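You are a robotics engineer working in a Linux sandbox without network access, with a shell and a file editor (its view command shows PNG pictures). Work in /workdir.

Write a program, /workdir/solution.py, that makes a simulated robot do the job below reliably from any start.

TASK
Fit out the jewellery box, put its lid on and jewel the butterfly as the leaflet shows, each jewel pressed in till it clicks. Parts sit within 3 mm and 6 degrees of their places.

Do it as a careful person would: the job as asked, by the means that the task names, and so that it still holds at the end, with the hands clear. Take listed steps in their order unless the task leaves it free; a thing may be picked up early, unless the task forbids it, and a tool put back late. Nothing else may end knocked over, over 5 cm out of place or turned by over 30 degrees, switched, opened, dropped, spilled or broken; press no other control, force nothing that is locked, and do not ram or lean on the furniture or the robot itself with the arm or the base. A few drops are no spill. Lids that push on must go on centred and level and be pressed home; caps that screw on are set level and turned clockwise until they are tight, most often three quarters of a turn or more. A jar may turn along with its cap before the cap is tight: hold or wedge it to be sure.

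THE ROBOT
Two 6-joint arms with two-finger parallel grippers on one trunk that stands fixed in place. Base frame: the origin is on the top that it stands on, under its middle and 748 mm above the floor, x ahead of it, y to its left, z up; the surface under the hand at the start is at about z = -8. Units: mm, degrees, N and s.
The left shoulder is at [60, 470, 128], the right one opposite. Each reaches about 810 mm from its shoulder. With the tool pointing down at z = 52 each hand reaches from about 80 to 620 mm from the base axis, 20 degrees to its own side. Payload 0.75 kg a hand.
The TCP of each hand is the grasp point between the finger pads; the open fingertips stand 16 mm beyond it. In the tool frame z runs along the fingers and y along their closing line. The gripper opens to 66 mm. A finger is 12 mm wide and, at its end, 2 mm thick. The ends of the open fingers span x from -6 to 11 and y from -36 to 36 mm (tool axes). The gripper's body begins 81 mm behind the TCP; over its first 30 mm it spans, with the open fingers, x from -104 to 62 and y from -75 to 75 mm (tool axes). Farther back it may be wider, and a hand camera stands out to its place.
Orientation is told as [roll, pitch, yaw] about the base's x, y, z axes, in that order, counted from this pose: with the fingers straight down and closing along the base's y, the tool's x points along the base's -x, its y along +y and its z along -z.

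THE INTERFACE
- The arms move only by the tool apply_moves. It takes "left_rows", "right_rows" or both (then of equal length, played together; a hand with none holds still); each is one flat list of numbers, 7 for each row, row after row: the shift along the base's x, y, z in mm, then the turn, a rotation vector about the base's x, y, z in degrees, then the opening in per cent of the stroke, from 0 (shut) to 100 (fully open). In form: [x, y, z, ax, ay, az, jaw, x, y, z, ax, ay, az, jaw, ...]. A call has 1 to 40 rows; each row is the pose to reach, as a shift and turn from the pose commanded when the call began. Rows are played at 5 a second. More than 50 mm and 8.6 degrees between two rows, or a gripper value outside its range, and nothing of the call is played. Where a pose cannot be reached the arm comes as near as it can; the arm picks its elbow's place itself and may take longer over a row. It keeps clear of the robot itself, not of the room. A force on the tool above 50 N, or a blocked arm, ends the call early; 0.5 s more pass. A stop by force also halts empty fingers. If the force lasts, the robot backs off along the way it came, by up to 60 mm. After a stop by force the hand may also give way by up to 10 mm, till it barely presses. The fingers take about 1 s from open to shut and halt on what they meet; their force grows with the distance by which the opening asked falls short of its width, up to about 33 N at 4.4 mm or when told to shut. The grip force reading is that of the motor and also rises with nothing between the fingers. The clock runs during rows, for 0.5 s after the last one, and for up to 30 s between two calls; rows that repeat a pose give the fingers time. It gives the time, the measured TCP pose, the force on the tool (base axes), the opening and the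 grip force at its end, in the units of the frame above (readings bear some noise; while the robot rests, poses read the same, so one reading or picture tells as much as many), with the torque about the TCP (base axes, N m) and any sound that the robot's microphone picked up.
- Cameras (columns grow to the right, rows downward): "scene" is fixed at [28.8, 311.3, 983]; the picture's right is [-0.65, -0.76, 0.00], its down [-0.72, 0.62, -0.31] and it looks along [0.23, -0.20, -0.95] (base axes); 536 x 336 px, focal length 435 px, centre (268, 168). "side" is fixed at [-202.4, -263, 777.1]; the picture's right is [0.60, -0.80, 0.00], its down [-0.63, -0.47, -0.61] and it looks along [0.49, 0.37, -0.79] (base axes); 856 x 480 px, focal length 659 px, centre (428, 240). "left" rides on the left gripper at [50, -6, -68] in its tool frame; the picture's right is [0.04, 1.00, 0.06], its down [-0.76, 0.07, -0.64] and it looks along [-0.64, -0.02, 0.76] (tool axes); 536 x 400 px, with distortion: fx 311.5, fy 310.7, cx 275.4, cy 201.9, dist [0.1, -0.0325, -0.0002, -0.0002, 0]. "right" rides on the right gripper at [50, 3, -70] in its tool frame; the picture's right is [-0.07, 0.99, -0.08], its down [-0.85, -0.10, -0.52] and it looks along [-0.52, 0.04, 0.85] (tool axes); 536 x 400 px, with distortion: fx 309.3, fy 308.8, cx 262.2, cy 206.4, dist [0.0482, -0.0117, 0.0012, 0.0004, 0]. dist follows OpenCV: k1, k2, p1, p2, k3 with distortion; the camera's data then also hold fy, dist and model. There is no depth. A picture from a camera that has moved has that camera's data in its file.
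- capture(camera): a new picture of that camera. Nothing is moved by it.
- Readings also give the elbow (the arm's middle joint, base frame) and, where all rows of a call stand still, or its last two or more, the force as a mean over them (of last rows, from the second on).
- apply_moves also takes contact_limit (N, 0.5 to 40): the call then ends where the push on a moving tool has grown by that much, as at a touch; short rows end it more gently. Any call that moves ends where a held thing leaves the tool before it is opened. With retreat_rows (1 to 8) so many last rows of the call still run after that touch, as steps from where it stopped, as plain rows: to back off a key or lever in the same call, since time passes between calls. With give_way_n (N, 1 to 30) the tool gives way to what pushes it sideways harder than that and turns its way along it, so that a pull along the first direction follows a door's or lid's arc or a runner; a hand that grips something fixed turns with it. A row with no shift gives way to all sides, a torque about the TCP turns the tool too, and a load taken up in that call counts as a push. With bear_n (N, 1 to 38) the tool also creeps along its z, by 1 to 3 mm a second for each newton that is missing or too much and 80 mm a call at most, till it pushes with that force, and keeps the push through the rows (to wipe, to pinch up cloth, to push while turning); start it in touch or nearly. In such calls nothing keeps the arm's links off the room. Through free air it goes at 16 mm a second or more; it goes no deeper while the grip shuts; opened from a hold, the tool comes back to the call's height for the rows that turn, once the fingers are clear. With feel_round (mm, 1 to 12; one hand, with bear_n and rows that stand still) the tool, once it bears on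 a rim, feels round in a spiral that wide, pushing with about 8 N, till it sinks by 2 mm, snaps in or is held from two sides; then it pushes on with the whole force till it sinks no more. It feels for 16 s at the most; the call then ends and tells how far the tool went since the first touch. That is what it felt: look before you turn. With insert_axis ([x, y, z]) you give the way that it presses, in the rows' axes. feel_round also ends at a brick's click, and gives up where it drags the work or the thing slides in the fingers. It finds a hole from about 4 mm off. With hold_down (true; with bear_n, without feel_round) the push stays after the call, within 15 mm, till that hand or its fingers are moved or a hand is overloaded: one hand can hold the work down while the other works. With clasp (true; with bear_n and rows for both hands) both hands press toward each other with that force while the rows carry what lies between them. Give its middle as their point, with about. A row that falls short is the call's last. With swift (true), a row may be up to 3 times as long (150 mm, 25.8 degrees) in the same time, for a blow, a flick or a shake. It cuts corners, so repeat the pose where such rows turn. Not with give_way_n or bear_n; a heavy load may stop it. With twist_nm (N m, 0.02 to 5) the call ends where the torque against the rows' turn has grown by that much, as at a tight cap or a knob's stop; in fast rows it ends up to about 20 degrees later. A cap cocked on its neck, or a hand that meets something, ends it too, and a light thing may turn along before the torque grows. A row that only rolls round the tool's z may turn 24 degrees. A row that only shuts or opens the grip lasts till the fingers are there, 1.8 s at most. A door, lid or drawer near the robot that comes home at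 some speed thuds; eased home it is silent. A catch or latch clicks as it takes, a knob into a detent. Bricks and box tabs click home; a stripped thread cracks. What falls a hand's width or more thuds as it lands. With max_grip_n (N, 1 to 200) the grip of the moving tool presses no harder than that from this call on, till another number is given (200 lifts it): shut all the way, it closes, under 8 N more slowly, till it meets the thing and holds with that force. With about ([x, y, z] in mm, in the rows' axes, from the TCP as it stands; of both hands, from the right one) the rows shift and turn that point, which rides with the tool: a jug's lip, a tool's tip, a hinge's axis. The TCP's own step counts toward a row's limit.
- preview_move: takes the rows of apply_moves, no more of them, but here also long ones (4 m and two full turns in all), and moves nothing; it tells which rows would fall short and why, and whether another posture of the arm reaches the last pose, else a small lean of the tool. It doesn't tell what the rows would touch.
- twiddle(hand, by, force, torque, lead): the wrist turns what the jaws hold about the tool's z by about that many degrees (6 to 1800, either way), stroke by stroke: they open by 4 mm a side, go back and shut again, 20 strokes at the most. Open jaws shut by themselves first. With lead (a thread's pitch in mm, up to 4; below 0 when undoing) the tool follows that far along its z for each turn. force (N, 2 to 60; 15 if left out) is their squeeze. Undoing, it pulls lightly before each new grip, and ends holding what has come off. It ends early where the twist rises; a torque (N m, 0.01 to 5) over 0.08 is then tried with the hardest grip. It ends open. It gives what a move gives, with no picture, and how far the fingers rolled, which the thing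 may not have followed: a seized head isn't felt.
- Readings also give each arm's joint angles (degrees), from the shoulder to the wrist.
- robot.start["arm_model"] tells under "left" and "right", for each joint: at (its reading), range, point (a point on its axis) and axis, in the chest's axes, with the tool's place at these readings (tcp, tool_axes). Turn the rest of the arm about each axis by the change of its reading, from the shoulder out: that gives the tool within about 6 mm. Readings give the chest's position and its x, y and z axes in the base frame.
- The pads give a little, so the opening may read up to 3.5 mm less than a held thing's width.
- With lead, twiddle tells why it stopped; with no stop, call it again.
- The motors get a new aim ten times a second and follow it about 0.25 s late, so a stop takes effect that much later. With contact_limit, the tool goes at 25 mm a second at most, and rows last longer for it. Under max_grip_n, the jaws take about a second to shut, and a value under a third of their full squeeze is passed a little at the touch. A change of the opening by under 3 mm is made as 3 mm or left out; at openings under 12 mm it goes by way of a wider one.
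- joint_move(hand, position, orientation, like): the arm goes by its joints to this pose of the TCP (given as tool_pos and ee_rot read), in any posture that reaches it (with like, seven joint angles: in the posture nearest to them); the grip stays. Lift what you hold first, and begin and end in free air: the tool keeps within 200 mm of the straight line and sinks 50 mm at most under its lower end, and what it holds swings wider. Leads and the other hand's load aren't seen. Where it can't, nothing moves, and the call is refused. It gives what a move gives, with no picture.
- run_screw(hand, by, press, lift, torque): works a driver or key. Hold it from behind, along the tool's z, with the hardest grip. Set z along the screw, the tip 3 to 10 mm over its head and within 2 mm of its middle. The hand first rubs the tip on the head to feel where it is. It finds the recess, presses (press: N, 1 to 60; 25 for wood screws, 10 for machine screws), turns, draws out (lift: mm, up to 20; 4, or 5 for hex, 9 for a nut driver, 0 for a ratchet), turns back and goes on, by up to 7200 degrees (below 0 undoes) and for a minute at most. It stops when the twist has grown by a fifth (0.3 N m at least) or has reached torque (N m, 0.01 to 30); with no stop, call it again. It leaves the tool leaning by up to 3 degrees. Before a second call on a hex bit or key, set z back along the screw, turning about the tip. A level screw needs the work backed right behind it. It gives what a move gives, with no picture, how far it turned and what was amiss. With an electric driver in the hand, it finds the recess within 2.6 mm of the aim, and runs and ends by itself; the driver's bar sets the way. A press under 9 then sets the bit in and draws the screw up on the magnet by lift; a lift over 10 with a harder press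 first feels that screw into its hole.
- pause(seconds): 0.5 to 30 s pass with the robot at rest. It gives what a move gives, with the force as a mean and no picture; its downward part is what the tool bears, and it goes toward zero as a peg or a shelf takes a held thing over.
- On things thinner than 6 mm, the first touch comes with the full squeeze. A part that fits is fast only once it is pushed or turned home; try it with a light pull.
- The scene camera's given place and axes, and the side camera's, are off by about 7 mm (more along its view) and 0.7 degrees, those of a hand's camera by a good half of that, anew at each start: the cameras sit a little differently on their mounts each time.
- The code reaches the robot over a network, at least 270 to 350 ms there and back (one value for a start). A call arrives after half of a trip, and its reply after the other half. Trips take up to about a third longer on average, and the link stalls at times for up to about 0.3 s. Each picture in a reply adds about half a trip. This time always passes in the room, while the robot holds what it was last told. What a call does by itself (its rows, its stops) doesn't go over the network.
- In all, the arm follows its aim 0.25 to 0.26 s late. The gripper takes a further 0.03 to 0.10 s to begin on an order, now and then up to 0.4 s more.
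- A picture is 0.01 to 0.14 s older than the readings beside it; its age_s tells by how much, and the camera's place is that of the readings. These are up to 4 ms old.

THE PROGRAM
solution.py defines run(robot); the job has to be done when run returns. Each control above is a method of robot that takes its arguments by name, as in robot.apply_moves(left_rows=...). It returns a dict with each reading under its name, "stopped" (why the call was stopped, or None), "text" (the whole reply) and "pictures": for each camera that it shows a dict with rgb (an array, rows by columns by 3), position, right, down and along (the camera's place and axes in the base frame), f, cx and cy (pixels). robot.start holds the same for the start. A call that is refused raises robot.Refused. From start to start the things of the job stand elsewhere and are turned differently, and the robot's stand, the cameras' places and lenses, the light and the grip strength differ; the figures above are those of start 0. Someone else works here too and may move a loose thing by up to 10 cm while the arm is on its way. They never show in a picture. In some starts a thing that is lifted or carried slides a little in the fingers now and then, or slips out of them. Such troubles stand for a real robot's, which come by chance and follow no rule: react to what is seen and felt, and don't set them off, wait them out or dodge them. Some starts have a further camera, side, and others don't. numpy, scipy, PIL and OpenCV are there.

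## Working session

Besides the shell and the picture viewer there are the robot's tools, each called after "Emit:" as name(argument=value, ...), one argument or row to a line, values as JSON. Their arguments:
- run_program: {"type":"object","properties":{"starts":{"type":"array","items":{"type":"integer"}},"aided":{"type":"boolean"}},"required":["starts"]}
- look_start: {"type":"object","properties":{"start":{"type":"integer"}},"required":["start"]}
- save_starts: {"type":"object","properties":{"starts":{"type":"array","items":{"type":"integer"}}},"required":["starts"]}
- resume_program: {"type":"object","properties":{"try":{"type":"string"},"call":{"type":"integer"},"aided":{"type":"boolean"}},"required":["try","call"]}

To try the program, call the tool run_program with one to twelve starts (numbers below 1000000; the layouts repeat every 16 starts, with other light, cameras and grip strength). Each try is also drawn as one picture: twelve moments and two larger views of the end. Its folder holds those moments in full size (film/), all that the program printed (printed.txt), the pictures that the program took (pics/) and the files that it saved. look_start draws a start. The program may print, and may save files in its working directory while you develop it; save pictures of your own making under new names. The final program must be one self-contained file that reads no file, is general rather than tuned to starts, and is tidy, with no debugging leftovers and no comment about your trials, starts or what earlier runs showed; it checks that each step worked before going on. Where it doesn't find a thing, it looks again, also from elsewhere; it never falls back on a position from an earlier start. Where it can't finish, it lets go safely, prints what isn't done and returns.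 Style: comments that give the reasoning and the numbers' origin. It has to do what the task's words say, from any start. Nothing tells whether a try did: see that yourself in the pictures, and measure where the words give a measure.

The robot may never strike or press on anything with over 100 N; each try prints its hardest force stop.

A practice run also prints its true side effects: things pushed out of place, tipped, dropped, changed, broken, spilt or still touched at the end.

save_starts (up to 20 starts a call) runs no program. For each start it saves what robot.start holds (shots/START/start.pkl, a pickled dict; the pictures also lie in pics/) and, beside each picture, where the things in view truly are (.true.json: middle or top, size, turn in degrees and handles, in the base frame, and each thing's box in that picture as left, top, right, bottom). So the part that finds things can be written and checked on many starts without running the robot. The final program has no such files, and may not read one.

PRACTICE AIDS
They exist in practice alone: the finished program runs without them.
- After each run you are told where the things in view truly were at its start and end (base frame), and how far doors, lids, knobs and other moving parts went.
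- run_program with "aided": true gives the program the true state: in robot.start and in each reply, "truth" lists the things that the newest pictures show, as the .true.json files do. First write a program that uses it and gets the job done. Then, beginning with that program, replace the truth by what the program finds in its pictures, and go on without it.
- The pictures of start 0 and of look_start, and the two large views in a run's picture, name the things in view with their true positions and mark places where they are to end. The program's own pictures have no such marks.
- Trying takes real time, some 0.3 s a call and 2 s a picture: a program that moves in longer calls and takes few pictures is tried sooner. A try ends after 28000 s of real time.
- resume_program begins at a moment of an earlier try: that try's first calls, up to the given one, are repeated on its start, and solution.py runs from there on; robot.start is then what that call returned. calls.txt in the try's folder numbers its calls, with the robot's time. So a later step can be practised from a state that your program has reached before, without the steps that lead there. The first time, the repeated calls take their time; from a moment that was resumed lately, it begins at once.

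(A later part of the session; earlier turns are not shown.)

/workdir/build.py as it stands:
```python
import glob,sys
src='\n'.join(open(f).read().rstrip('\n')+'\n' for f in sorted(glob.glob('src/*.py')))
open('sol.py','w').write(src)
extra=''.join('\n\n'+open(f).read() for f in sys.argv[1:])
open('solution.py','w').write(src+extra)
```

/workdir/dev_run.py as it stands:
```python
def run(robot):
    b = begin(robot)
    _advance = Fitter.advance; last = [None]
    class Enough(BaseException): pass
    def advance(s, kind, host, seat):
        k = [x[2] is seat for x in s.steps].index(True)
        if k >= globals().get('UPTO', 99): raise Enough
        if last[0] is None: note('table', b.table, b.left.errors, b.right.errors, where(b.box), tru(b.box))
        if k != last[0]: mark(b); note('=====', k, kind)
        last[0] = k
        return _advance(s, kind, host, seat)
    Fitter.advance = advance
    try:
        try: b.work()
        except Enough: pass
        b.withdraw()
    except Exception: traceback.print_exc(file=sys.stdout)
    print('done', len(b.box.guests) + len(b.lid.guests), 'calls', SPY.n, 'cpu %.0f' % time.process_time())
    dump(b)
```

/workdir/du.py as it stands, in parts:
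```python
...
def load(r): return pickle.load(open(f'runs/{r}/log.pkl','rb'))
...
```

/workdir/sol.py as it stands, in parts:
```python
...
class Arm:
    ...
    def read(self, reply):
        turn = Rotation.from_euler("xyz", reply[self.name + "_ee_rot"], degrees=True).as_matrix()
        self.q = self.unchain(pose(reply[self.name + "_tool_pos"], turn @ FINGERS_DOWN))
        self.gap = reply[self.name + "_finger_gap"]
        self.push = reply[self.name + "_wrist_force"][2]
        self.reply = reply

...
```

Emit:
resume_program(
  try="041_start269",
  call=467,
  aided=true,
)

```text
start 269: the program ran to its end; ended at 2613 s after 669 calls; force stops 0; side effects: none; picture: runs/042_start269/film.png
truly, at the start (base frame, mm): walnut jewellery box middle [263.0, 137.0, 21.0], turned 44.0 degrees; butterfly lid middle [284.0, 441.0, 15.0], turned -148.0 degrees; long divider middle [342.0, -87.0, 22.0], turned 93.0 degrees; short divider middle [370.0, -44.0, 22.0], turned 93.0 degrees; short divider middle [400.0, -42.0, 22.0], turned -87.0 degrees; purple ring pad middle [445.0, -211.0, 12.0], turned -41.0 degrees; large teal jewel middle [250.0, -7.0, 12.0], turned -103.0 degrees; large teal jewel middle [258.0, -175.0, 12.0], turned 58.0 degrees; small pink jewel middle [254.0, -91.0, 11.0], turned 5.0 degrees; small pink jewel middle [298.0, -131.0, 11.0], turned 100.0 degrees; small blue jewel middle [292.0, -5.0, 11.0], turned -87.0 degrees; small blue jewel middle [326.0, -208.0, 6.0], turned -53.0 degrees; large purple jewel middle [296.0, -89.0, 12.0], turned -51.0 degrees; large purple jewel middle [294.0, -47.0, 12.0], turned 5.0 degrees; small teal jewel middle [252.0, -49.0, 11.0], turned -44.0 degrees; small teal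 jewel middle [256.0, -133.0, 11.0], turned -161.0 degrees
truly, at the end (base frame, mm): walnut jewellery box middle [315.0, 137.0, 21.0], turned 43.0 degrees; butterfly lid middle [315.0, 137.0, 59.0], turned 43.0 degrees; long divider middle [315.0, 137.0, 20.0], turned 43.0 degrees; short divider middle [336.0, 156.0, 20.0], turned 133.0 degrees; short divider middle [294.0, 116.0, 20.0], turned -47.0 degrees; purple ring pad middle [337.0, 115.0, 22.0], turned -137.0 degrees; large teal jewel middle [244.0, 122.0, 61.0], turned 166.0 degrees; large teal jewel middle [335.0, 207.0, 61.0], turned -98.0 degrees; small pink jewel middle [324.0, 172.0, 60.0], turned -59.0 degrees; small pink jewel middle [280.0, 131.0, 60.0], turned 54.0 degrees; small blue jewel middle [266.0, 105.0, 60.0], turned 33.0 degrees; small blue jewel middle [351.0, 184.0, 60.0], turned -82.0 degrees; large purple jewel middle [302.0, 78.0, 61.0], turned 110.0 degrees; large purple jewel middle [375.0, 146.0, 61.0], turned -135.0 degrees; small teal jewel middle [307.0, 108.0, 60.0], turned -47.0 degrees; small teal jewel middle [345.0, 143.0, 60.0], turned 152.0 degrees
done 15 calls 1136 cpu 57
```

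```bash
cd /workdir && cp sol.py solution.py; d=$(ls -d runs/042* | head -1); echo $d; grep " press \|TROUBLE\|=====\|heard\|push_home\|STOPPED\|FAILED" $d/notes.txt | cut -c1-110
```

```text
runs/042_start269
467 0s ===== 5 small pink jewel
504 1262s press push 38.70 off [-0.1 -0.6 -1. ] clicks 0
525 1299s heard: snap
527 1302s press push 32.10 off [ 0.1 -0.5 -0.2] clicks 1
528 1305s push_home jewel ok
533 1313s ===== 6 small pink jewel
596 1453s press push 43.10 off [ 0.2  0.3 -3. ] clicks 0
617 1490s heard: snap
619 1493s press push 29.80 off [ 0.5 -1.2 -0.1] clicks 1
620 1496s push_home jewel ok
625 1503s ===== 7 small teal jewel
694 1671s heard: snap
696 1674s press push 24.20 off [ 0.1 -0.3 -4.2] clicks 1
703 1686s ===== 8 small teal jewel
737 1761s heard: snap
739 1764s press push 26.40 off [-0.  -0.6 -1.9] clicks 1
746 1776s ===== 9 small blue jewel
811 1929s press push 40.80 off [-0.  -0.4 -3.1] clicks 0
831 1965s heard: snap
833 1968s press push 23.60 off [ 0.4 -0.4 -0. ] clicks 1
834 1970s push_home jewel ok
839 1978s ===== 10 small blue jewel
872 2053s heard: snap
874 2056s press push 24.70 off [ 0.4 -0.4 -3.1] clicks 1
881 2068s ===== 11 large teal jewel
945 2224s heard: snap
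947 2226s press push 35.00 off [-0.3 -0.1 -3.4] clicks 1
954 2239s ===== 12 large teal jewel
984 2301s heard: snap
986 2304s press push 30.10 off [ 0.1 -0.1 -2.5] clicks 1
993 2318s ===== 13 large purple jewel
1030 2394s press push 39.60 off [ 0.6  0.2 -0.9] clicks 0
1051 2437s heard: snap
1053 2440s press push 24.00 off [ 0.4 -0.4 -0.1] clicks 1
1054 2442s push_home jewel ok
1059 2452s ===== 14 large purple jewel
1098 2543s press push 43.60 off [ 0.3 -0.1 -2.5] clicks 0
1122 2587s heard: snap
1124 2589s press push 37.60 off [-0.5 -1.  -0.4] clicks 1
1125 2592s push_home jewel ok
1130 2600s ===== 4 lid
```

```bash
cd /workdir && python3 build.py && cp solution.py final_v3.py && rm -rf src_ctx15 && cp -r src src_ctx15 && diff final_v2.py final_v3.py; echo "Jewel.squeeze, Divider.squeeze, Lid.squeeze = 11.0, 18.0, 22.0" > dev_weak.py && python3 build.py dev_log.py dev_weak.py dev_run.py
```

```text
1965,1966c1965,1967
<             # A jewel that has not clicked is either a tight fit, or its peg stands beside the hole.
<             if arm.over(end) < height - 2.5:
---
>             # A jewel that has not clicked is either a tight fit, or its peg stands beside the hole. A weak grip slides
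>             # down it till the fingertips meet the lid: by 4 mm in the one case and by 8 mm in the other.
>             if arm.over(end) < height - 6:
1968c1969
<             if height < 2 or tries:
---
>             if arm.over(end) < 2 or tries:
```

Emit:
run_program(
  starts=[288,291,292,295,296,299,301,303],
  aided=true,
)

```text
start 288: the program ran to its end; ended at 2176 s after 931 calls; force stops 0; side effects: none; picture: runs/043_start288/film.png
truly, at the start (base frame, mm): walnut jewellery box middle [338.0, 182.0, 17.0], turned -143.0 degrees; butterfly lid middle [277.0, 400.0, 10.0], turned 4.0 degrees; long divider middle [343.0, -77.0, 17.0], turned 97.0 degrees; short divider middle [368.0, -31.0, 17.0], turned 97.0 degrees; short divider middle [398.0, -28.0, 17.0], turned 97.0 degrees; purple ring pad middle [397.0, -137.0, 18.0], turned -96.0 degrees; large teal jewel middle [246.0, -4.0, 7.0], turned 81.0 degrees; large teal jewel middle [293.0, -40.0, 7.0], turned 119.0 degrees; small pink jewel middle [302.0, -124.0, 7.0], turned -120.0 degrees; small pink jewel middle [256.0, -87.0, 7.0], turned -37.0 degrees; small blue jewel middle [277.0, 46.0, 1.0], turned -121.0 degrees; small blue jewel middle [288.0, 1.0, 7.0], turned -81.0 degrees; large purple jewel middle [221.0, -186.0, 2.0], turned 109.0 degrees; large purple jewel middle [298.0, -82.0, 7.0], turned -164.0 degrees; small teal jewel middle [261.0, -129.0, 7.0], turned -123.0 degrees; small teal jewel middle [307.0, -166.0, 7.0], turned -96.0 degrees
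truly, at the end (base frame, mm): walnut jewellery box middle [336.0, 183.0, 17.0], turned -142.0 degrees; butterfly lid middle [336.0, 183.0, 54.0], turned -142.0 degrees; long divider middle [337.0, 183.0, 16.0], turned -142.0 degrees; short divider middle [313.0, 165.0, 16.0], turned 128.0 degrees; short divider middle [360.0, 201.0, 16.0], turned 127.0 degrees; purple ring pad middle [319.0, 207.0, 17.0], turned 42.0 degrees; large teal jewel middle [408.0, 191.0, 56.0], turned 134.0 degrees; large teal jewel middle [310.0, 115.0, 56.0], turned 85.0 degrees; small pink jewel middle [372.0, 186.0, 56.0], turned 9.0 degrees; small pink jewel middle [324.0, 149.0, 56.0], turned 77.0 degrees; small blue jewel middle [296.0, 140.0, 56.0], turned 23.0 degrees; small blue jewel middle [388.0, 211.0, 56.0], turned 2.0 degrees; large purple jewel middle [275.0, 179.0, 56.0], turned 87.0 degrees; large purple jewel middle [354.0, 241.0, 56.0], turned 175.0 degrees; small teal jewel middle [346.0, 212.0, 56.0], turned -146.0 degrees; small teal jewel middle [305.0, 180.0, 56.0], turned 168.0 degrees
done 15 calls 931 cpu 98

start 291: the program ran to its end; ended at 1917 s after 804 calls; force stops 0; side effects: none; picture: runs/043_start291/film.png
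truly, at the start (base frame, mm): walnut jewellery box middle [291.0, 21.0, 19.0], turned -154.0 degrees; butterfly lid middle [212.0, 249.0, 12.0], turned -12.0 degrees; long divider middle [323.0, -256.0, 19.0], turned 95.0 degrees; short divider middle [349.0, -211.0, 19.0], turned 95.0 degrees; short divider middle [378.0, -209.0, 19.0], turned 95.0 degrees; purple ring pad middle [377.0, -304.0, 21.0], turned 97.0 degrees; large teal jewel middle [229.0, -129.0, 4.0], turned 102.0 degrees; large teal jewel middle [277.0, -260.0, 9.0], turned -87.0 degrees; small pink jewel middle [231.0, -223.0, 9.0], turned 17.0 degrees; small pink jewel middle [239.0, -306.0, 9.0], turned 93.0 degrees; small blue jewel middle [269.0, -177.0, 9.0], turned 46.0 degrees; small blue jewel middle [285.0, -344.0, 9.0], turned 178.0 degrees; large purple jewel middle [243.0, -348.0, 9.0], turned 152.0 degrees; large purple jewel middle [273.0, -219.0, 9.0], turned 146.0 degrees; small teal jewel middle [281.0, -302.0, 9.0], turned 4.0 degrees; small teal jewel middle [235.0, -264.0, 9.0], turned 104.0 degrees
truly, at the end (base frame, mm): walnut jewellery box middle [292.0, 27.0, 19.0], turned -153.0 degrees; butterfly lid middle [293.0, 27.0, 56.0], turned -153.0 degrees; long divider middle [292.0, 27.0, 18.0], turned -153.0 degrees; short divider middle [318.0, 41.0, 18.0], turned 117.0 degrees; short divider middle [266.0, 14.0, 18.0], turned -63.0 degrees; purple ring pad middle [279.0, 51.0, 19.0], turned -153.0 degrees; large teal jewel middle [365.0, 21.0, 58.0], turned 23.0 degrees; large teal jewel middle [254.0, -35.0, 58.0], turned -136.0 degrees; small pink jewel middle [275.0, -4.0, 58.0], turned 88.0 degrees; small pink jewel middle [328.0, 23.0, 58.0], turned -32.0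 degrees; small blue jewel middle [245.0, -8.0, 58.0], turned 117.0 degrees; small blue jewel middle [349.0, 44.0, 58.0], turned -111.0 degrees; large purple jewel middle [322.0, 80.0, 58.0], turned -167.0 degrees; large purple jewel middle [233.0, 35.0, 58.0], turned -8.0 degrees; small teal jewel middle [309.0, 53.0, 58.0], turned 65.0 degrees; small teal jewel middle [262.0, 30.0, 58.0], turned 161.0 degrees
done 15 calls 804 cpu 90

start 292: the program ran to its end; ended at 1888 s after 823 calls; force stops 0; side effects: none; picture: runs/043_start292/film.png
truly, at the start (base frame, mm): walnut jewellery box middle [271.0, 318.0, 18.0], turned 177.0 degrees; butterfly lid middle [224.0, 609.0, 12.0], turned 105.0 degrees; long divider middle [311.0, 49.0, 19.0], turned 91.0 degrees; short divider middle [340.0, 91.0, 19.0], turned 91.0 degrees; short divider middle [370.0, 92.0, 19.0], turned 91.0 degrees; purple ring pad middle [410.0, -46.0, 14.0], turned -6.0 degrees; large teal jewel middle [202.0, 181.0, 4.0], turned 103.0 degrees; large teal jewel middle [354.0, 182.0, 4.0], turned -94.0 degrees; small pink jewel middle [223.0, 48.0, 8.0], turned -60.0 degrees; small pink jewel middle [298.0, 177.0, 3.0], turned -121.0 degrees; small blue jewel middle [222.0, 90.0, 8.0], turned -28.0 degrees; small blue jewel middle [224.0, 6.0, 8.0], turned 80.0 degrees; large purple jewel middle [224.0, -36.0, 9.0], turned -120.0 degrees; large purple jewel middle [264.0, 90.0, 9.0], turned -134.0 degrees; small teal jewel middle [266.0, -36.0, 8.0], turned 27.0 degrees; small teal jewel middle [266.0, 6.0, 8.0], turned -106.0 degrees
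truly, at the end (base frame, mm): walnut jewellery box middle [272.0, 315.0, 18.0], turned 176.0 degrees; butterfly lid middle [272.0, 314.0, 56.0], turned 176.0 degrees; long divider middle [272.0, 314.0, 17.0], turned 176.0 degrees; short divider middle [301.0, 313.0, 17.0], turned 86.0 degrees; short divider middle [243.0, 316.0, 17.0], turned -94.0 degrees; purple ring pad middle [274.0, 343.0, 19.0], turned -1.0 degrees; large teal jewel middle [208.0, 280.0, 58.0], turned 175.0 degrees; large teal jewel middle [332.0, 272.0, 58.0], turned 111.0 degrees; small pink jewel middle [301.0, 292.0, 57.0], turned 148.0 degrees; small pink jewel middle [241.0, 296.0, 57.0], turned 71.0 degrees; small blue jewel middle [214.0, 308.0, 57.0], turned -151.0 degrees; small blue jewel middle [330.0, 300.0, 57.0], turned -74.0 degrees; large purple jewel middle [225.0, 351.0, 58.0], turned -139.0 degrees; large purple jewel middle [324.0, 345.0, 58.0], turned -63.0 degrees; small teal jewel middle [247.0, 332.0, 57.0], turned 66.0 degrees; small teal jewel middle [299.0, 328.0, 57.0], turned -65.0 degrees
done 15 calls 823 cpu 85

start 295: the program ran to its end; ended at 2420 s after 1000 calls; force stops 0; side effects: none; picture: runs/043_start295/film.png
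truly, at the start (base frame, mm): walnut jewellery box middle [297.0, 223.0, 20.0], turned 91.0 degrees; butterfly lid middle [263.0, 436.0, 13.0], turned -168.0 degrees; long divider middle [274.0, -89.0, 20.0], turned 95.0 degrees; short divider middle [300.0, -45.0, 20.0], turned 95.0 degrees; short divider middle [330.0, -42.0, 20.0], turned 95.0 degrees; purple ring pad middle [352.0, -182.0, 21.0], turned 48.0 degrees; large teal jewel middle [193.0, -180.0, 10.0], turned -32.0 degrees; large teal jewel middle [228.0, -93.0, 10.0], turned -164.0 degrees; small pink jewel middle [186.0, -97.0, 10.0], turned -144.0 degrees; small pink jewel middle [309.0, 54.0, 4.0], turned -131.0 degrees; small blue jewel middle [203.0, 45.0, 4.0], turned 141.0 degrees; small blue jewel middle [231.0, -135.0, 10.0], turned -140.0 degrees; large purple jewel middle [178.0, -13.0, 10.0], turned 166.0 degrees; large purple jewel middle [163.0, 37.0, 5.0], turned -178.0 degrees; small teal jewel middle [190.0, -139.0, 10.0], turned -64.0 degrees; small teal jewel middle [235.0, -177.0, 10.0], turned 41.0 degrees
truly, at the end (base frame, mm): walnut jewellery box middle [297.0, 223.0, 20.0], turned 91.0 degrees; butterfly lid middle [298.0, 222.0, 57.0], turned 91.0 degrees; long divider middle [297.0, 223.0, 19.0], turned -89.0 degrees; short divider middle [297.0, 252.0, 19.0], turned 1.0 degrees; large teal jewel middle [260.0, 283.0, 59.0], turned 133.0 degrees; large teal jewel middle [261.0, 160.0, 59.0], turned -73.0 degrees; small pink jewel middle [278.0, 192.0, 59.0], turned -38.0 degrees; small pink jewel middle [278.0, 251.0, 58.0], turned -71.0 degrees; small blue jewel middle [288.0, 280.0, 59.0], turned -158.0 degrees; small blue jewel middle [289.0, 164.0, 59.0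], turned -65.0 degrees; large purple jewel middle [332.0, 272.0, 59.0], turned -134.0 degrees; large purple jewel middle [333.0, 172.0, 59.0], turned -50.0 degrees; small teal jewel middle [314.0, 196.0, 59.0], turned -48.0 degrees; small teal jewel middle [314.0, 248.0, 59.0], turned 57.0 degrees; pink napkin middle [301.0, -348.0, 10.0], its own corners [[265.0, -380.0, -5.0], [210.0, -321.0, -5.0], [260.0, -239.0, -5.0], [415.0, -430.0, -5.0]], 32% lying open
done 15 calls 1000 cpu 137

start 296: the program ran to its end; ended at 2566 s after 1044 calls; force stops 0; side effects: none; picture: runs/043_start296/film.png
truly, at the start (base frame, mm): walnut jewellery box middle [293.0, 136.0, 16.0], turned 95.0 degrees; butterfly lid middle [279.0, 439.0, 10.0], turned -77.0 degrees; long divider middle [326.0, -104.0, 16.0], turned 96.0 degrees; short divider middle [362.0, -71.0, 16.0], turned -95.0 degrees; short divider middle [391.0, -64.0, 16.0], turned 95.0 degrees; purple ring pad middle [397.0, -164.0, 18.0], turned -9.0 degrees; large teal jewel middle [230.0, -30.0, 7.0], turned 169.0 degrees; large teal jewel middle [276.0, -67.0, 7.0], turned 133.0 degrees; small pink jewel middle [238.0, -113.0, 6.0], turned -169.0 degrees; small pink jewel middle [203.0, 16.0, 1.0], turned 82.0 degrees; small blue jewel middle [243.0, -155.0, 6.0], turned 28.0 degrees; small blue jewel middle [285.0, -151.0, 6.0], turned -47.0 degrees; large purple jewel middle [247.0, -197.0, 7.0], turned 107.0 degrees; large purple jewel middle [280.0, -109.0, 7.0], turned 62.0 degrees; small teal jewel middle [289.0, -192.0, 6.0], turned -16.0 degrees; small teal jewel middle [234.0, -71.0, 6.0], turned -156.0 degrees
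truly, at the end (base frame, mm): walnut jewellery box middle [294.0, 134.0, 16.0], turned 95.0 degrees; butterfly lid middle [295.0, 134.0, 54.0], turned 95.0 degrees; long divider middle [294.0, 134.0, 15.0], turned 95.0 degrees; short divider middle [297.0, 105.0, 15.0], turned 5.0 degrees; short divider middle [292.0, 163.0, 15.0], turned -175.0 degrees; purple ring pad middle [322.0, 137.0, 17.0], turned -85.0 degrees; large teal jewel middle [262.0, 69.0, 56.0], turned -14.0 degrees; large teal jewel middle [252.0, 193.0, 56.0], turned 149.0 degrees; small pink jewel middle [277.0, 103.0, 55.0], turned -59.0 degrees; small pink jewel middle [272.0, 162.0, 55.0], turned 12.0 degrees; small blue jewel middle [280.0, 191.0, 55.0], turned 47.0 degrees; small blue jewel middle [289.0, 76.0, 55.0], turned -27.0 degrees; large purple jewel middle [333.0, 87.0, 56.0], turned 51.0 degrees; large purple jewel middle [325.0, 187.0, 56.0], turned 52.0 degrees; small teal jewel middle [313.0, 109.0, 55.0], turned -32.0 degrees; small teal jewel middle [309.0, 161.0, 55.0], turned -2.0 degrees
done 15 calls 1044 cpu 140

start 299: the program ran to its end; ended at 2038 s after 844 calls; force stops 0; side effects: none; picture: runs/043_start299/film.png
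truly, at the start (base frame, mm): walnut jewellery box middle [350.0, 194.0, 23.0], turned -16.0 degrees; butterfly lid middle [277.0, 440.0, 17.0], turned 79.0 degrees; long divider middle [328.0, -57.0, 24.0], turned 88.0 degrees; short divider middle [361.0, -17.0, 24.0], turned 86.0 degrees; short divider middle [391.0, -19.0, 24.0], turned 86.0 degrees; purple ring pad middle [370.0, -126.0, 25.0], turned 166.0 degrees; large teal jewel middle [285.0, -12.0, 14.0], turned 66.0 degrees; large teal jewel middle [282.0, -54.0, 14.0], turned -82.0 degrees; small pink jewel middle [238.0, -94.0, 13.0], turned -73.0 degrees; small pink jewel middle [374.0, 73.0, 8.0], turned -131.0 degrees; small blue jewel middle [243.0, -10.0, 13.0], turned -13.0 degrees; small blue jewel middle [277.0, -138.0, 13.0], turned 98.0 degrees; large purple jewel middle [235.0, -135.0, 14.0], turned -158.0 degrees; large purple jewel middle [246.0, 32.0, 14.0], turned -60.0 degrees; small teal jewel middle [279.0, -96.0, 13.0], turned 105.0 degrees; small teal jewel middle [240.0, -52.0, 13.0], turned -87.0 degrees
truly, at the end (base frame, mm): walnut jewellery box middle [350.0, 193.0, 23.0], turned -16.0 degrees; butterfly lid middle [351.0, 193.0, 61.0], turned -16.0 degrees; long divider middle [350.0, 193.0, 22.0], turned -16.0 degrees; short divider middle [322.0, 201.0, 22.0], turned 74.0 degrees; short divider middle [378.0, 185.0, 22.0], turned -106.0 degrees; purple ring pad middle [341.0, 167.0, 24.0], turned -17.0 degrees; large teal jewel middle [302.0, 247.0, 63.0], turned -160.0 degrees; large teal jewel middle [421.0, 212.0, 63.0], turned -128.0 degrees; small pink jewel middle [328.0, 221.0, 62.0], turned -44.0 degrees; small pink jewel middle [385.0, 204.0, 62.0],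 turned 152.0 degrees; small blue jewel middle [409.0, 186.0, 62.0], turned -44.0 degrees; small blue jewel middle [298.0, 219.0, 62.0], turned 111.0 degrees; large purple jewel middle [389.0, 147.0, 63.0], turned -174.0 degrees; large purple jewel middle [293.0, 175.0, 63.0], turned 164.0 degrees; small teal jewel middle [321.0, 185.0, 62.0], turned 149.0 degrees; small teal jewel middle [371.0, 171.0, 62.0], turned -73.0 degrees
done 15 calls 844 cpu 92

start 301: the program ran to its end; ended at 2251 s after 953 calls; force stops 0; side effects: none; picture: runs/043_start301/film.png
truly, at the start (base frame, mm): walnut jewellery box middle [263.0, 137.0, 21.0], turned 44.0 degrees; butterfly lid middle [284.0, 441.0, 15.0], turned -148.0 degrees; long divider middle [342.0, -87.0, 22.0], turned 93.0 degrees; short divider middle [370.0, -44.0, 22.0], turned 93.0 degrees; short divider middle [400.0, -42.0, 22.0], turned -87.0 degrees; purple ring pad middle [430.0, -207.0, 17.0], turned -53.0 degrees; large teal jewel middle [250.0, -7.0, 12.0], turned -103.0 degrees; large teal jewel middle [258.0, -175.0, 12.0], turned 58.0 degrees; small pink jewel middle [254.0, -91.0, 11.0], turned 5.0 degrees; small pink jewel middle [298.0, -131.0, 11.0], turned 100.0 degrees; small blue jewel middle [292.0, -5.0, 11.0], turned -87.0 degrees; small blue jewel middle [326.0, -208.0, 6.0], turned -53.0 degrees; large purple jewel middle [296.0, -89.0, 12.0], turned -51.0 degrees; large purple jewel middle [294.0, -47.0, 12.0], turned 5.0 degrees; small teal jewel middle [252.0, -49.0, 11.0], turned -44.0 degrees; small teal jewel middle [256.0, -133.0, 11.0], turned -161.0 degrees
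truly, at the end (base frame, mm): walnut jewellery box middle [264.0, 138.0, 21.0], turned 43.0 degrees; butterfly lid middle [264.0, 139.0, 59.0], turned 43.0 degrees; long divider middle [264.0, 138.0, 20.0], turned 43.0 degrees; short divider middle [243.0, 118.0, 20.0], turned 133.0 degrees; short divider middle [285.0, 157.0, 20.0], turned -47.0 degrees; purple ring pad middle [283.0, 117.0, 22.0], turned -142.0 degrees; large teal jewel middle [193.0, 124.0, 61.0], turned 119.0 degrees; large teal jewel middle [283.0, 209.0, 61.0], turned 83.0 degrees; small pink jewel middle [272.0, 174.0, 60.0], turned -60.0 degrees; small pink jewel middle [228.0, 133.0, 60.0], turned 180.0 degrees; small blue jewel middle [215.0, 106.0, 60.0], turned 165.0 degrees; small blue jewel middle [299.0, 186.0, 60.0], turned -88.0 degrees; large purple jewel middle [251.0, 80.0, 61.0], turned -84.0 degrees; large purple jewel middle [324.0, 148.0, 61.0], turned -132.0 degrees; small teal jewel middle [294.0, 145.0, 60.0], turned 48.0 degrees; small teal jewel middle [256.0, 109.0, 60.0], turned -74.0 degrees
done 15 calls 953 cpu 102

start 303: the program ran to its end; ended at 2304 s after 985 calls; force stops 0; side effects: none; picture: runs/043_start303/film.png
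truly, at the start (base frame, mm): walnut jewellery box middle [304.0, 167.0, 18.0], turned 105.0 degrees; butterfly lid middle [268.0, 462.0, 11.0], turned -2.0 degrees; long divider middle [293.0, -92.0, 18.0], turned 84.0 degrees; short divider middle [335.0, -53.0, 18.0], turned 87.0 degrees; short divider middle [365.0, -55.0, 18.0], turned 87.0 degrees; purple ring pad middle [370.0, -183.0, 20.0], turned -25.0 degrees; large teal jewel middle [259.0, -49.0, 9.0], turned -104.0 degrees; large teal jewel middle [257.0, -91.0, 9.0], turned -28.0 degrees; small pink jewel middle [254.0, -133.0, 8.0], turned 37.0 degrees; small pink jewel middle [273.0, 35.0, 3.0], turned -41.0 degrees; small blue jewel middle [203.0, 39.0, 3.0], turned 115.0 degrees; small blue jewel middle [213.0, -130.0, 8.0], turned 95.0 degrees; large purple jewel middle [220.0, -5.0, 9.0], turned 165.0 degrees; large purple jewel middle [210.0, -172.0, 9.0], turned -159.0 degrees; small teal jewel middle [252.0, -175.0, 8.0], turned 55.0 degrees; small teal jewel middle [215.0, -88.0, 8.0], turned 123.0 degrees
truly, at the end (base frame, mm): walnut jewellery box middle [307.0, 165.0, 18.0], turned 105.0 degrees; butterfly lid middle [306.0, 164.0, 55.0], turned 105.0 degrees; long divider middle [307.0, 165.0, 17.0], turned 106.0 degrees; short divider middle [299.0, 192.0, 17.0], turned 15.0 degrees; short divider middle [315.0, 136.0, 17.0], turned -164.0 degrees; purple ring pad middle [334.0, 173.0, 18.0], turned -75.0 degrees; large teal jewel middle [286.0, 94.0, 58.0], turned -148.0 degrees; large teal jewel middle [253.0, 214.0, 58.0], turned -13.0 degrees; small pink jewel middle [279.0, 188.0, 57.0], turned 22.0 degrees; small pink jewel middle [295.0, 130.0, 57.0], turned 25.0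 degrees; small blue jewel middle [281.0, 217.0, 57.0], turned -170.0 degrees; small blue jewel middle [312.0, 105.0, 57.0], turned -114.0 degrees; large purple jewel middle [326.0, 221.0, 58.0], turned -45.0 degrees; large purple jewel middle [352.0, 125.0, 58.0], turned 178.0 degrees; small teal jewel middle [329.0, 143.0, 57.0], turned 115.0 degrees; small teal jewel middle [315.0, 193.0, 57.0], turned 155.0 degrees
the jewel is no longer where it was; looking again
done 15 calls 985 cpu 124
```

```bash
cd /workdir && cp sol.py solution.py; for d in runs/043*; do echo $d push_home $(grep -c "push_home jewel ok" $d/notes.txt) jammed $(grep -c JAMMED $d/notes.txt) snaps $(grep -c "heard: snap" $d/notes.txt); grep "TROUBLE\|STOPPED\|JAMMED\|pop\|thud" $d/notes.txt | cut -c1-120; done
```

```text
runs/043_start288 push_home 1 jammed 0 snaps 10
runs/043_start291 push_home 0 jammed 0 snaps 10
runs/043_start292 push_home 1 jammed 0 snaps 10
runs/043_start295 push_home 0 jammed 0 snaps 10
runs/043_start296 push_home 1 jammed 0 snaps 11
1026 2532s heard: pop
runs/043_start299 push_home 0 jammed 0 snaps 13
414 1033s heard: pop
497 1228s heard: pop
789 1917s heard: pop
runs/043_start301 push_home 0 jammed 0 snaps 11
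504 1216s heard: pop
runs/043_start303 push_home 0 jammed 0 snaps 10
379 963s TROUBLE the jewel is no longer where it was
```

```bash
cd /workdir && export OMP_NUM_THREADS=1 && python3 - <<'E'
import pickle,glob,re,numpy as np
D=pickle.load(open('runs/043_start295/log.pkl','rb'))['log']
looks=[l for l in D if l['kind']=='look' and l['truth']]
for key in ('pad','short','box','napkin'):
    s=[(l['n'],[(t['centre'],t['yaw']) for t in l['truth'] if key in t['name']]) for l in looks]
    s=[x for x in s if len(x[1])==(2 if key=='short' else 1)]
    print(key,s[:1],s[-1:])
for f in sorted(glob.glob('runs/03[37]*/notes.txt')+glob.glob('runs/04[13]*/notes.txt')):
    L=open(f).read().split('\n')
    p=[l for l in L if "inspect" in l and 'ring pad' in l and ' off ' in l]
    if not p: continue
    i=L.index(p[-1]); b=[l for l in L[i:] if 'locate box' in l][:1]
    try:
        ty=int(re.search(r'TRUE.*? y(-?\d+)',p[-1])[1]); by=int(re.search(r'TRUE.*? y(-?\d+)',b[0])[1])
    except Exception: continue
    off=np.array(p[-1].split('off [')[1].strip(' ]').split(),float)
    print(f[5:17],len(p),off[[0,1,5]],(ty-by+90)%180-90,end=' | ')
E
```

```text
pad [(3, [([352.0, -182.0, 21.0], 48.0)])] [(998, [([326.0, 223.0, 20.0], 87.0)])]
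short [(3, [([300.0, -45.0, 20.0], 95.0), ([330.0, -42.0, 20.0], 95.0)])] [(998, [([298.0, 194.0, 19.0], 1.0), ([297.0, 252.0, 19.0], 1.0)])]
box [(3, [([297.0, 223.0, 20.0], 91.0)])] [(998, [([297.0, 223.0, 20.0], 91.0)])]
napkin [] []
033_start208 1 [-1.1 -1.9  0.5] 1 | 033_start209 2 [-1.4  0.6  4.2] 4 | 033_start210 1 [ 0.7  0.4 -3.7] -4 | 033_start211 1 [ 1.6  1.5 -0.1] 0 | 033_start212 1 [-0.8  0.1  1. ] 1 | 033_start213 2 [ 0.9 -1.   0.2] 0 | 033_start214 2 [ 0.9 -0.2 -4.9] -5 | 033_start215 1 [ 0.6  1.6 -0.2] 0 | 033_start217 1 [ 0.7  0.3 -0.4] 0 | 033_start218 1 [-1.2 -1.5  1.5] 2 | 033_start220 1 [-0.4 -0.3  0.6] 0 | 033_start221 1 [-0.3  0.3  2.9] 3 | 037_start224 1 [-0.   1.8 -0.9] 0 | 037_start225 1 [-0.6 -0.4 -2.1] -2 | 037_start226 1 [-0.5 -0.2  2.2] 2 | 037_start227 1 [-1.1  0.8  0.6] 1 | 037_start229 1 [ 0.8  0.6 -2.1] -3 | 037_start230 1 [-0.1  1.9 -0.7] -1 | 037_start233 1 [-1.  -0.5  1. ] 2 | 037_start234 1 [ 1.2  0.1 -5.5] -5 | 037_start235 1 [ 1.   1.5 -1.4] -1 | 037_start236 1 [-1.   1.6 -0.1] 0 | 037_start238 1 [0.2 1.6 0.3] 0 | 037_start246 2 [ 1.2  0.3 -0.9] -1 | 041_start211 1 [-0.4  1.1 -0.1] 0 | 041_start269 2 [ 1.5 -1.6  0.1] 0 | 043_start288 2 [-0.8  0.   3.9] 5 | 043_start291 1 [0.2 2.  0.7] 1 | 043_start292 2 [-0.7  0.4  3. ] 3 | 043_start295 1 [ 1.   0.6 -3. ] -4 | 043_start296 1 [1.3 0.7 0.8] 0 | 043_start299 1 [-1.2  2.  -0.3] 0 | 043_start301 2 [-0.   0.4 -5.3] -5 | 043_start303 1 [ 0.3  0.6 -0.7] -1 | 
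```

```bash
cd /workdir && python3 build.py && cmp solution.py final_v3.py && echo "solution.py is the plain build" && awk 'length>120' solution.py | wc -l
```

```text
solution.py is the plain build
0
```

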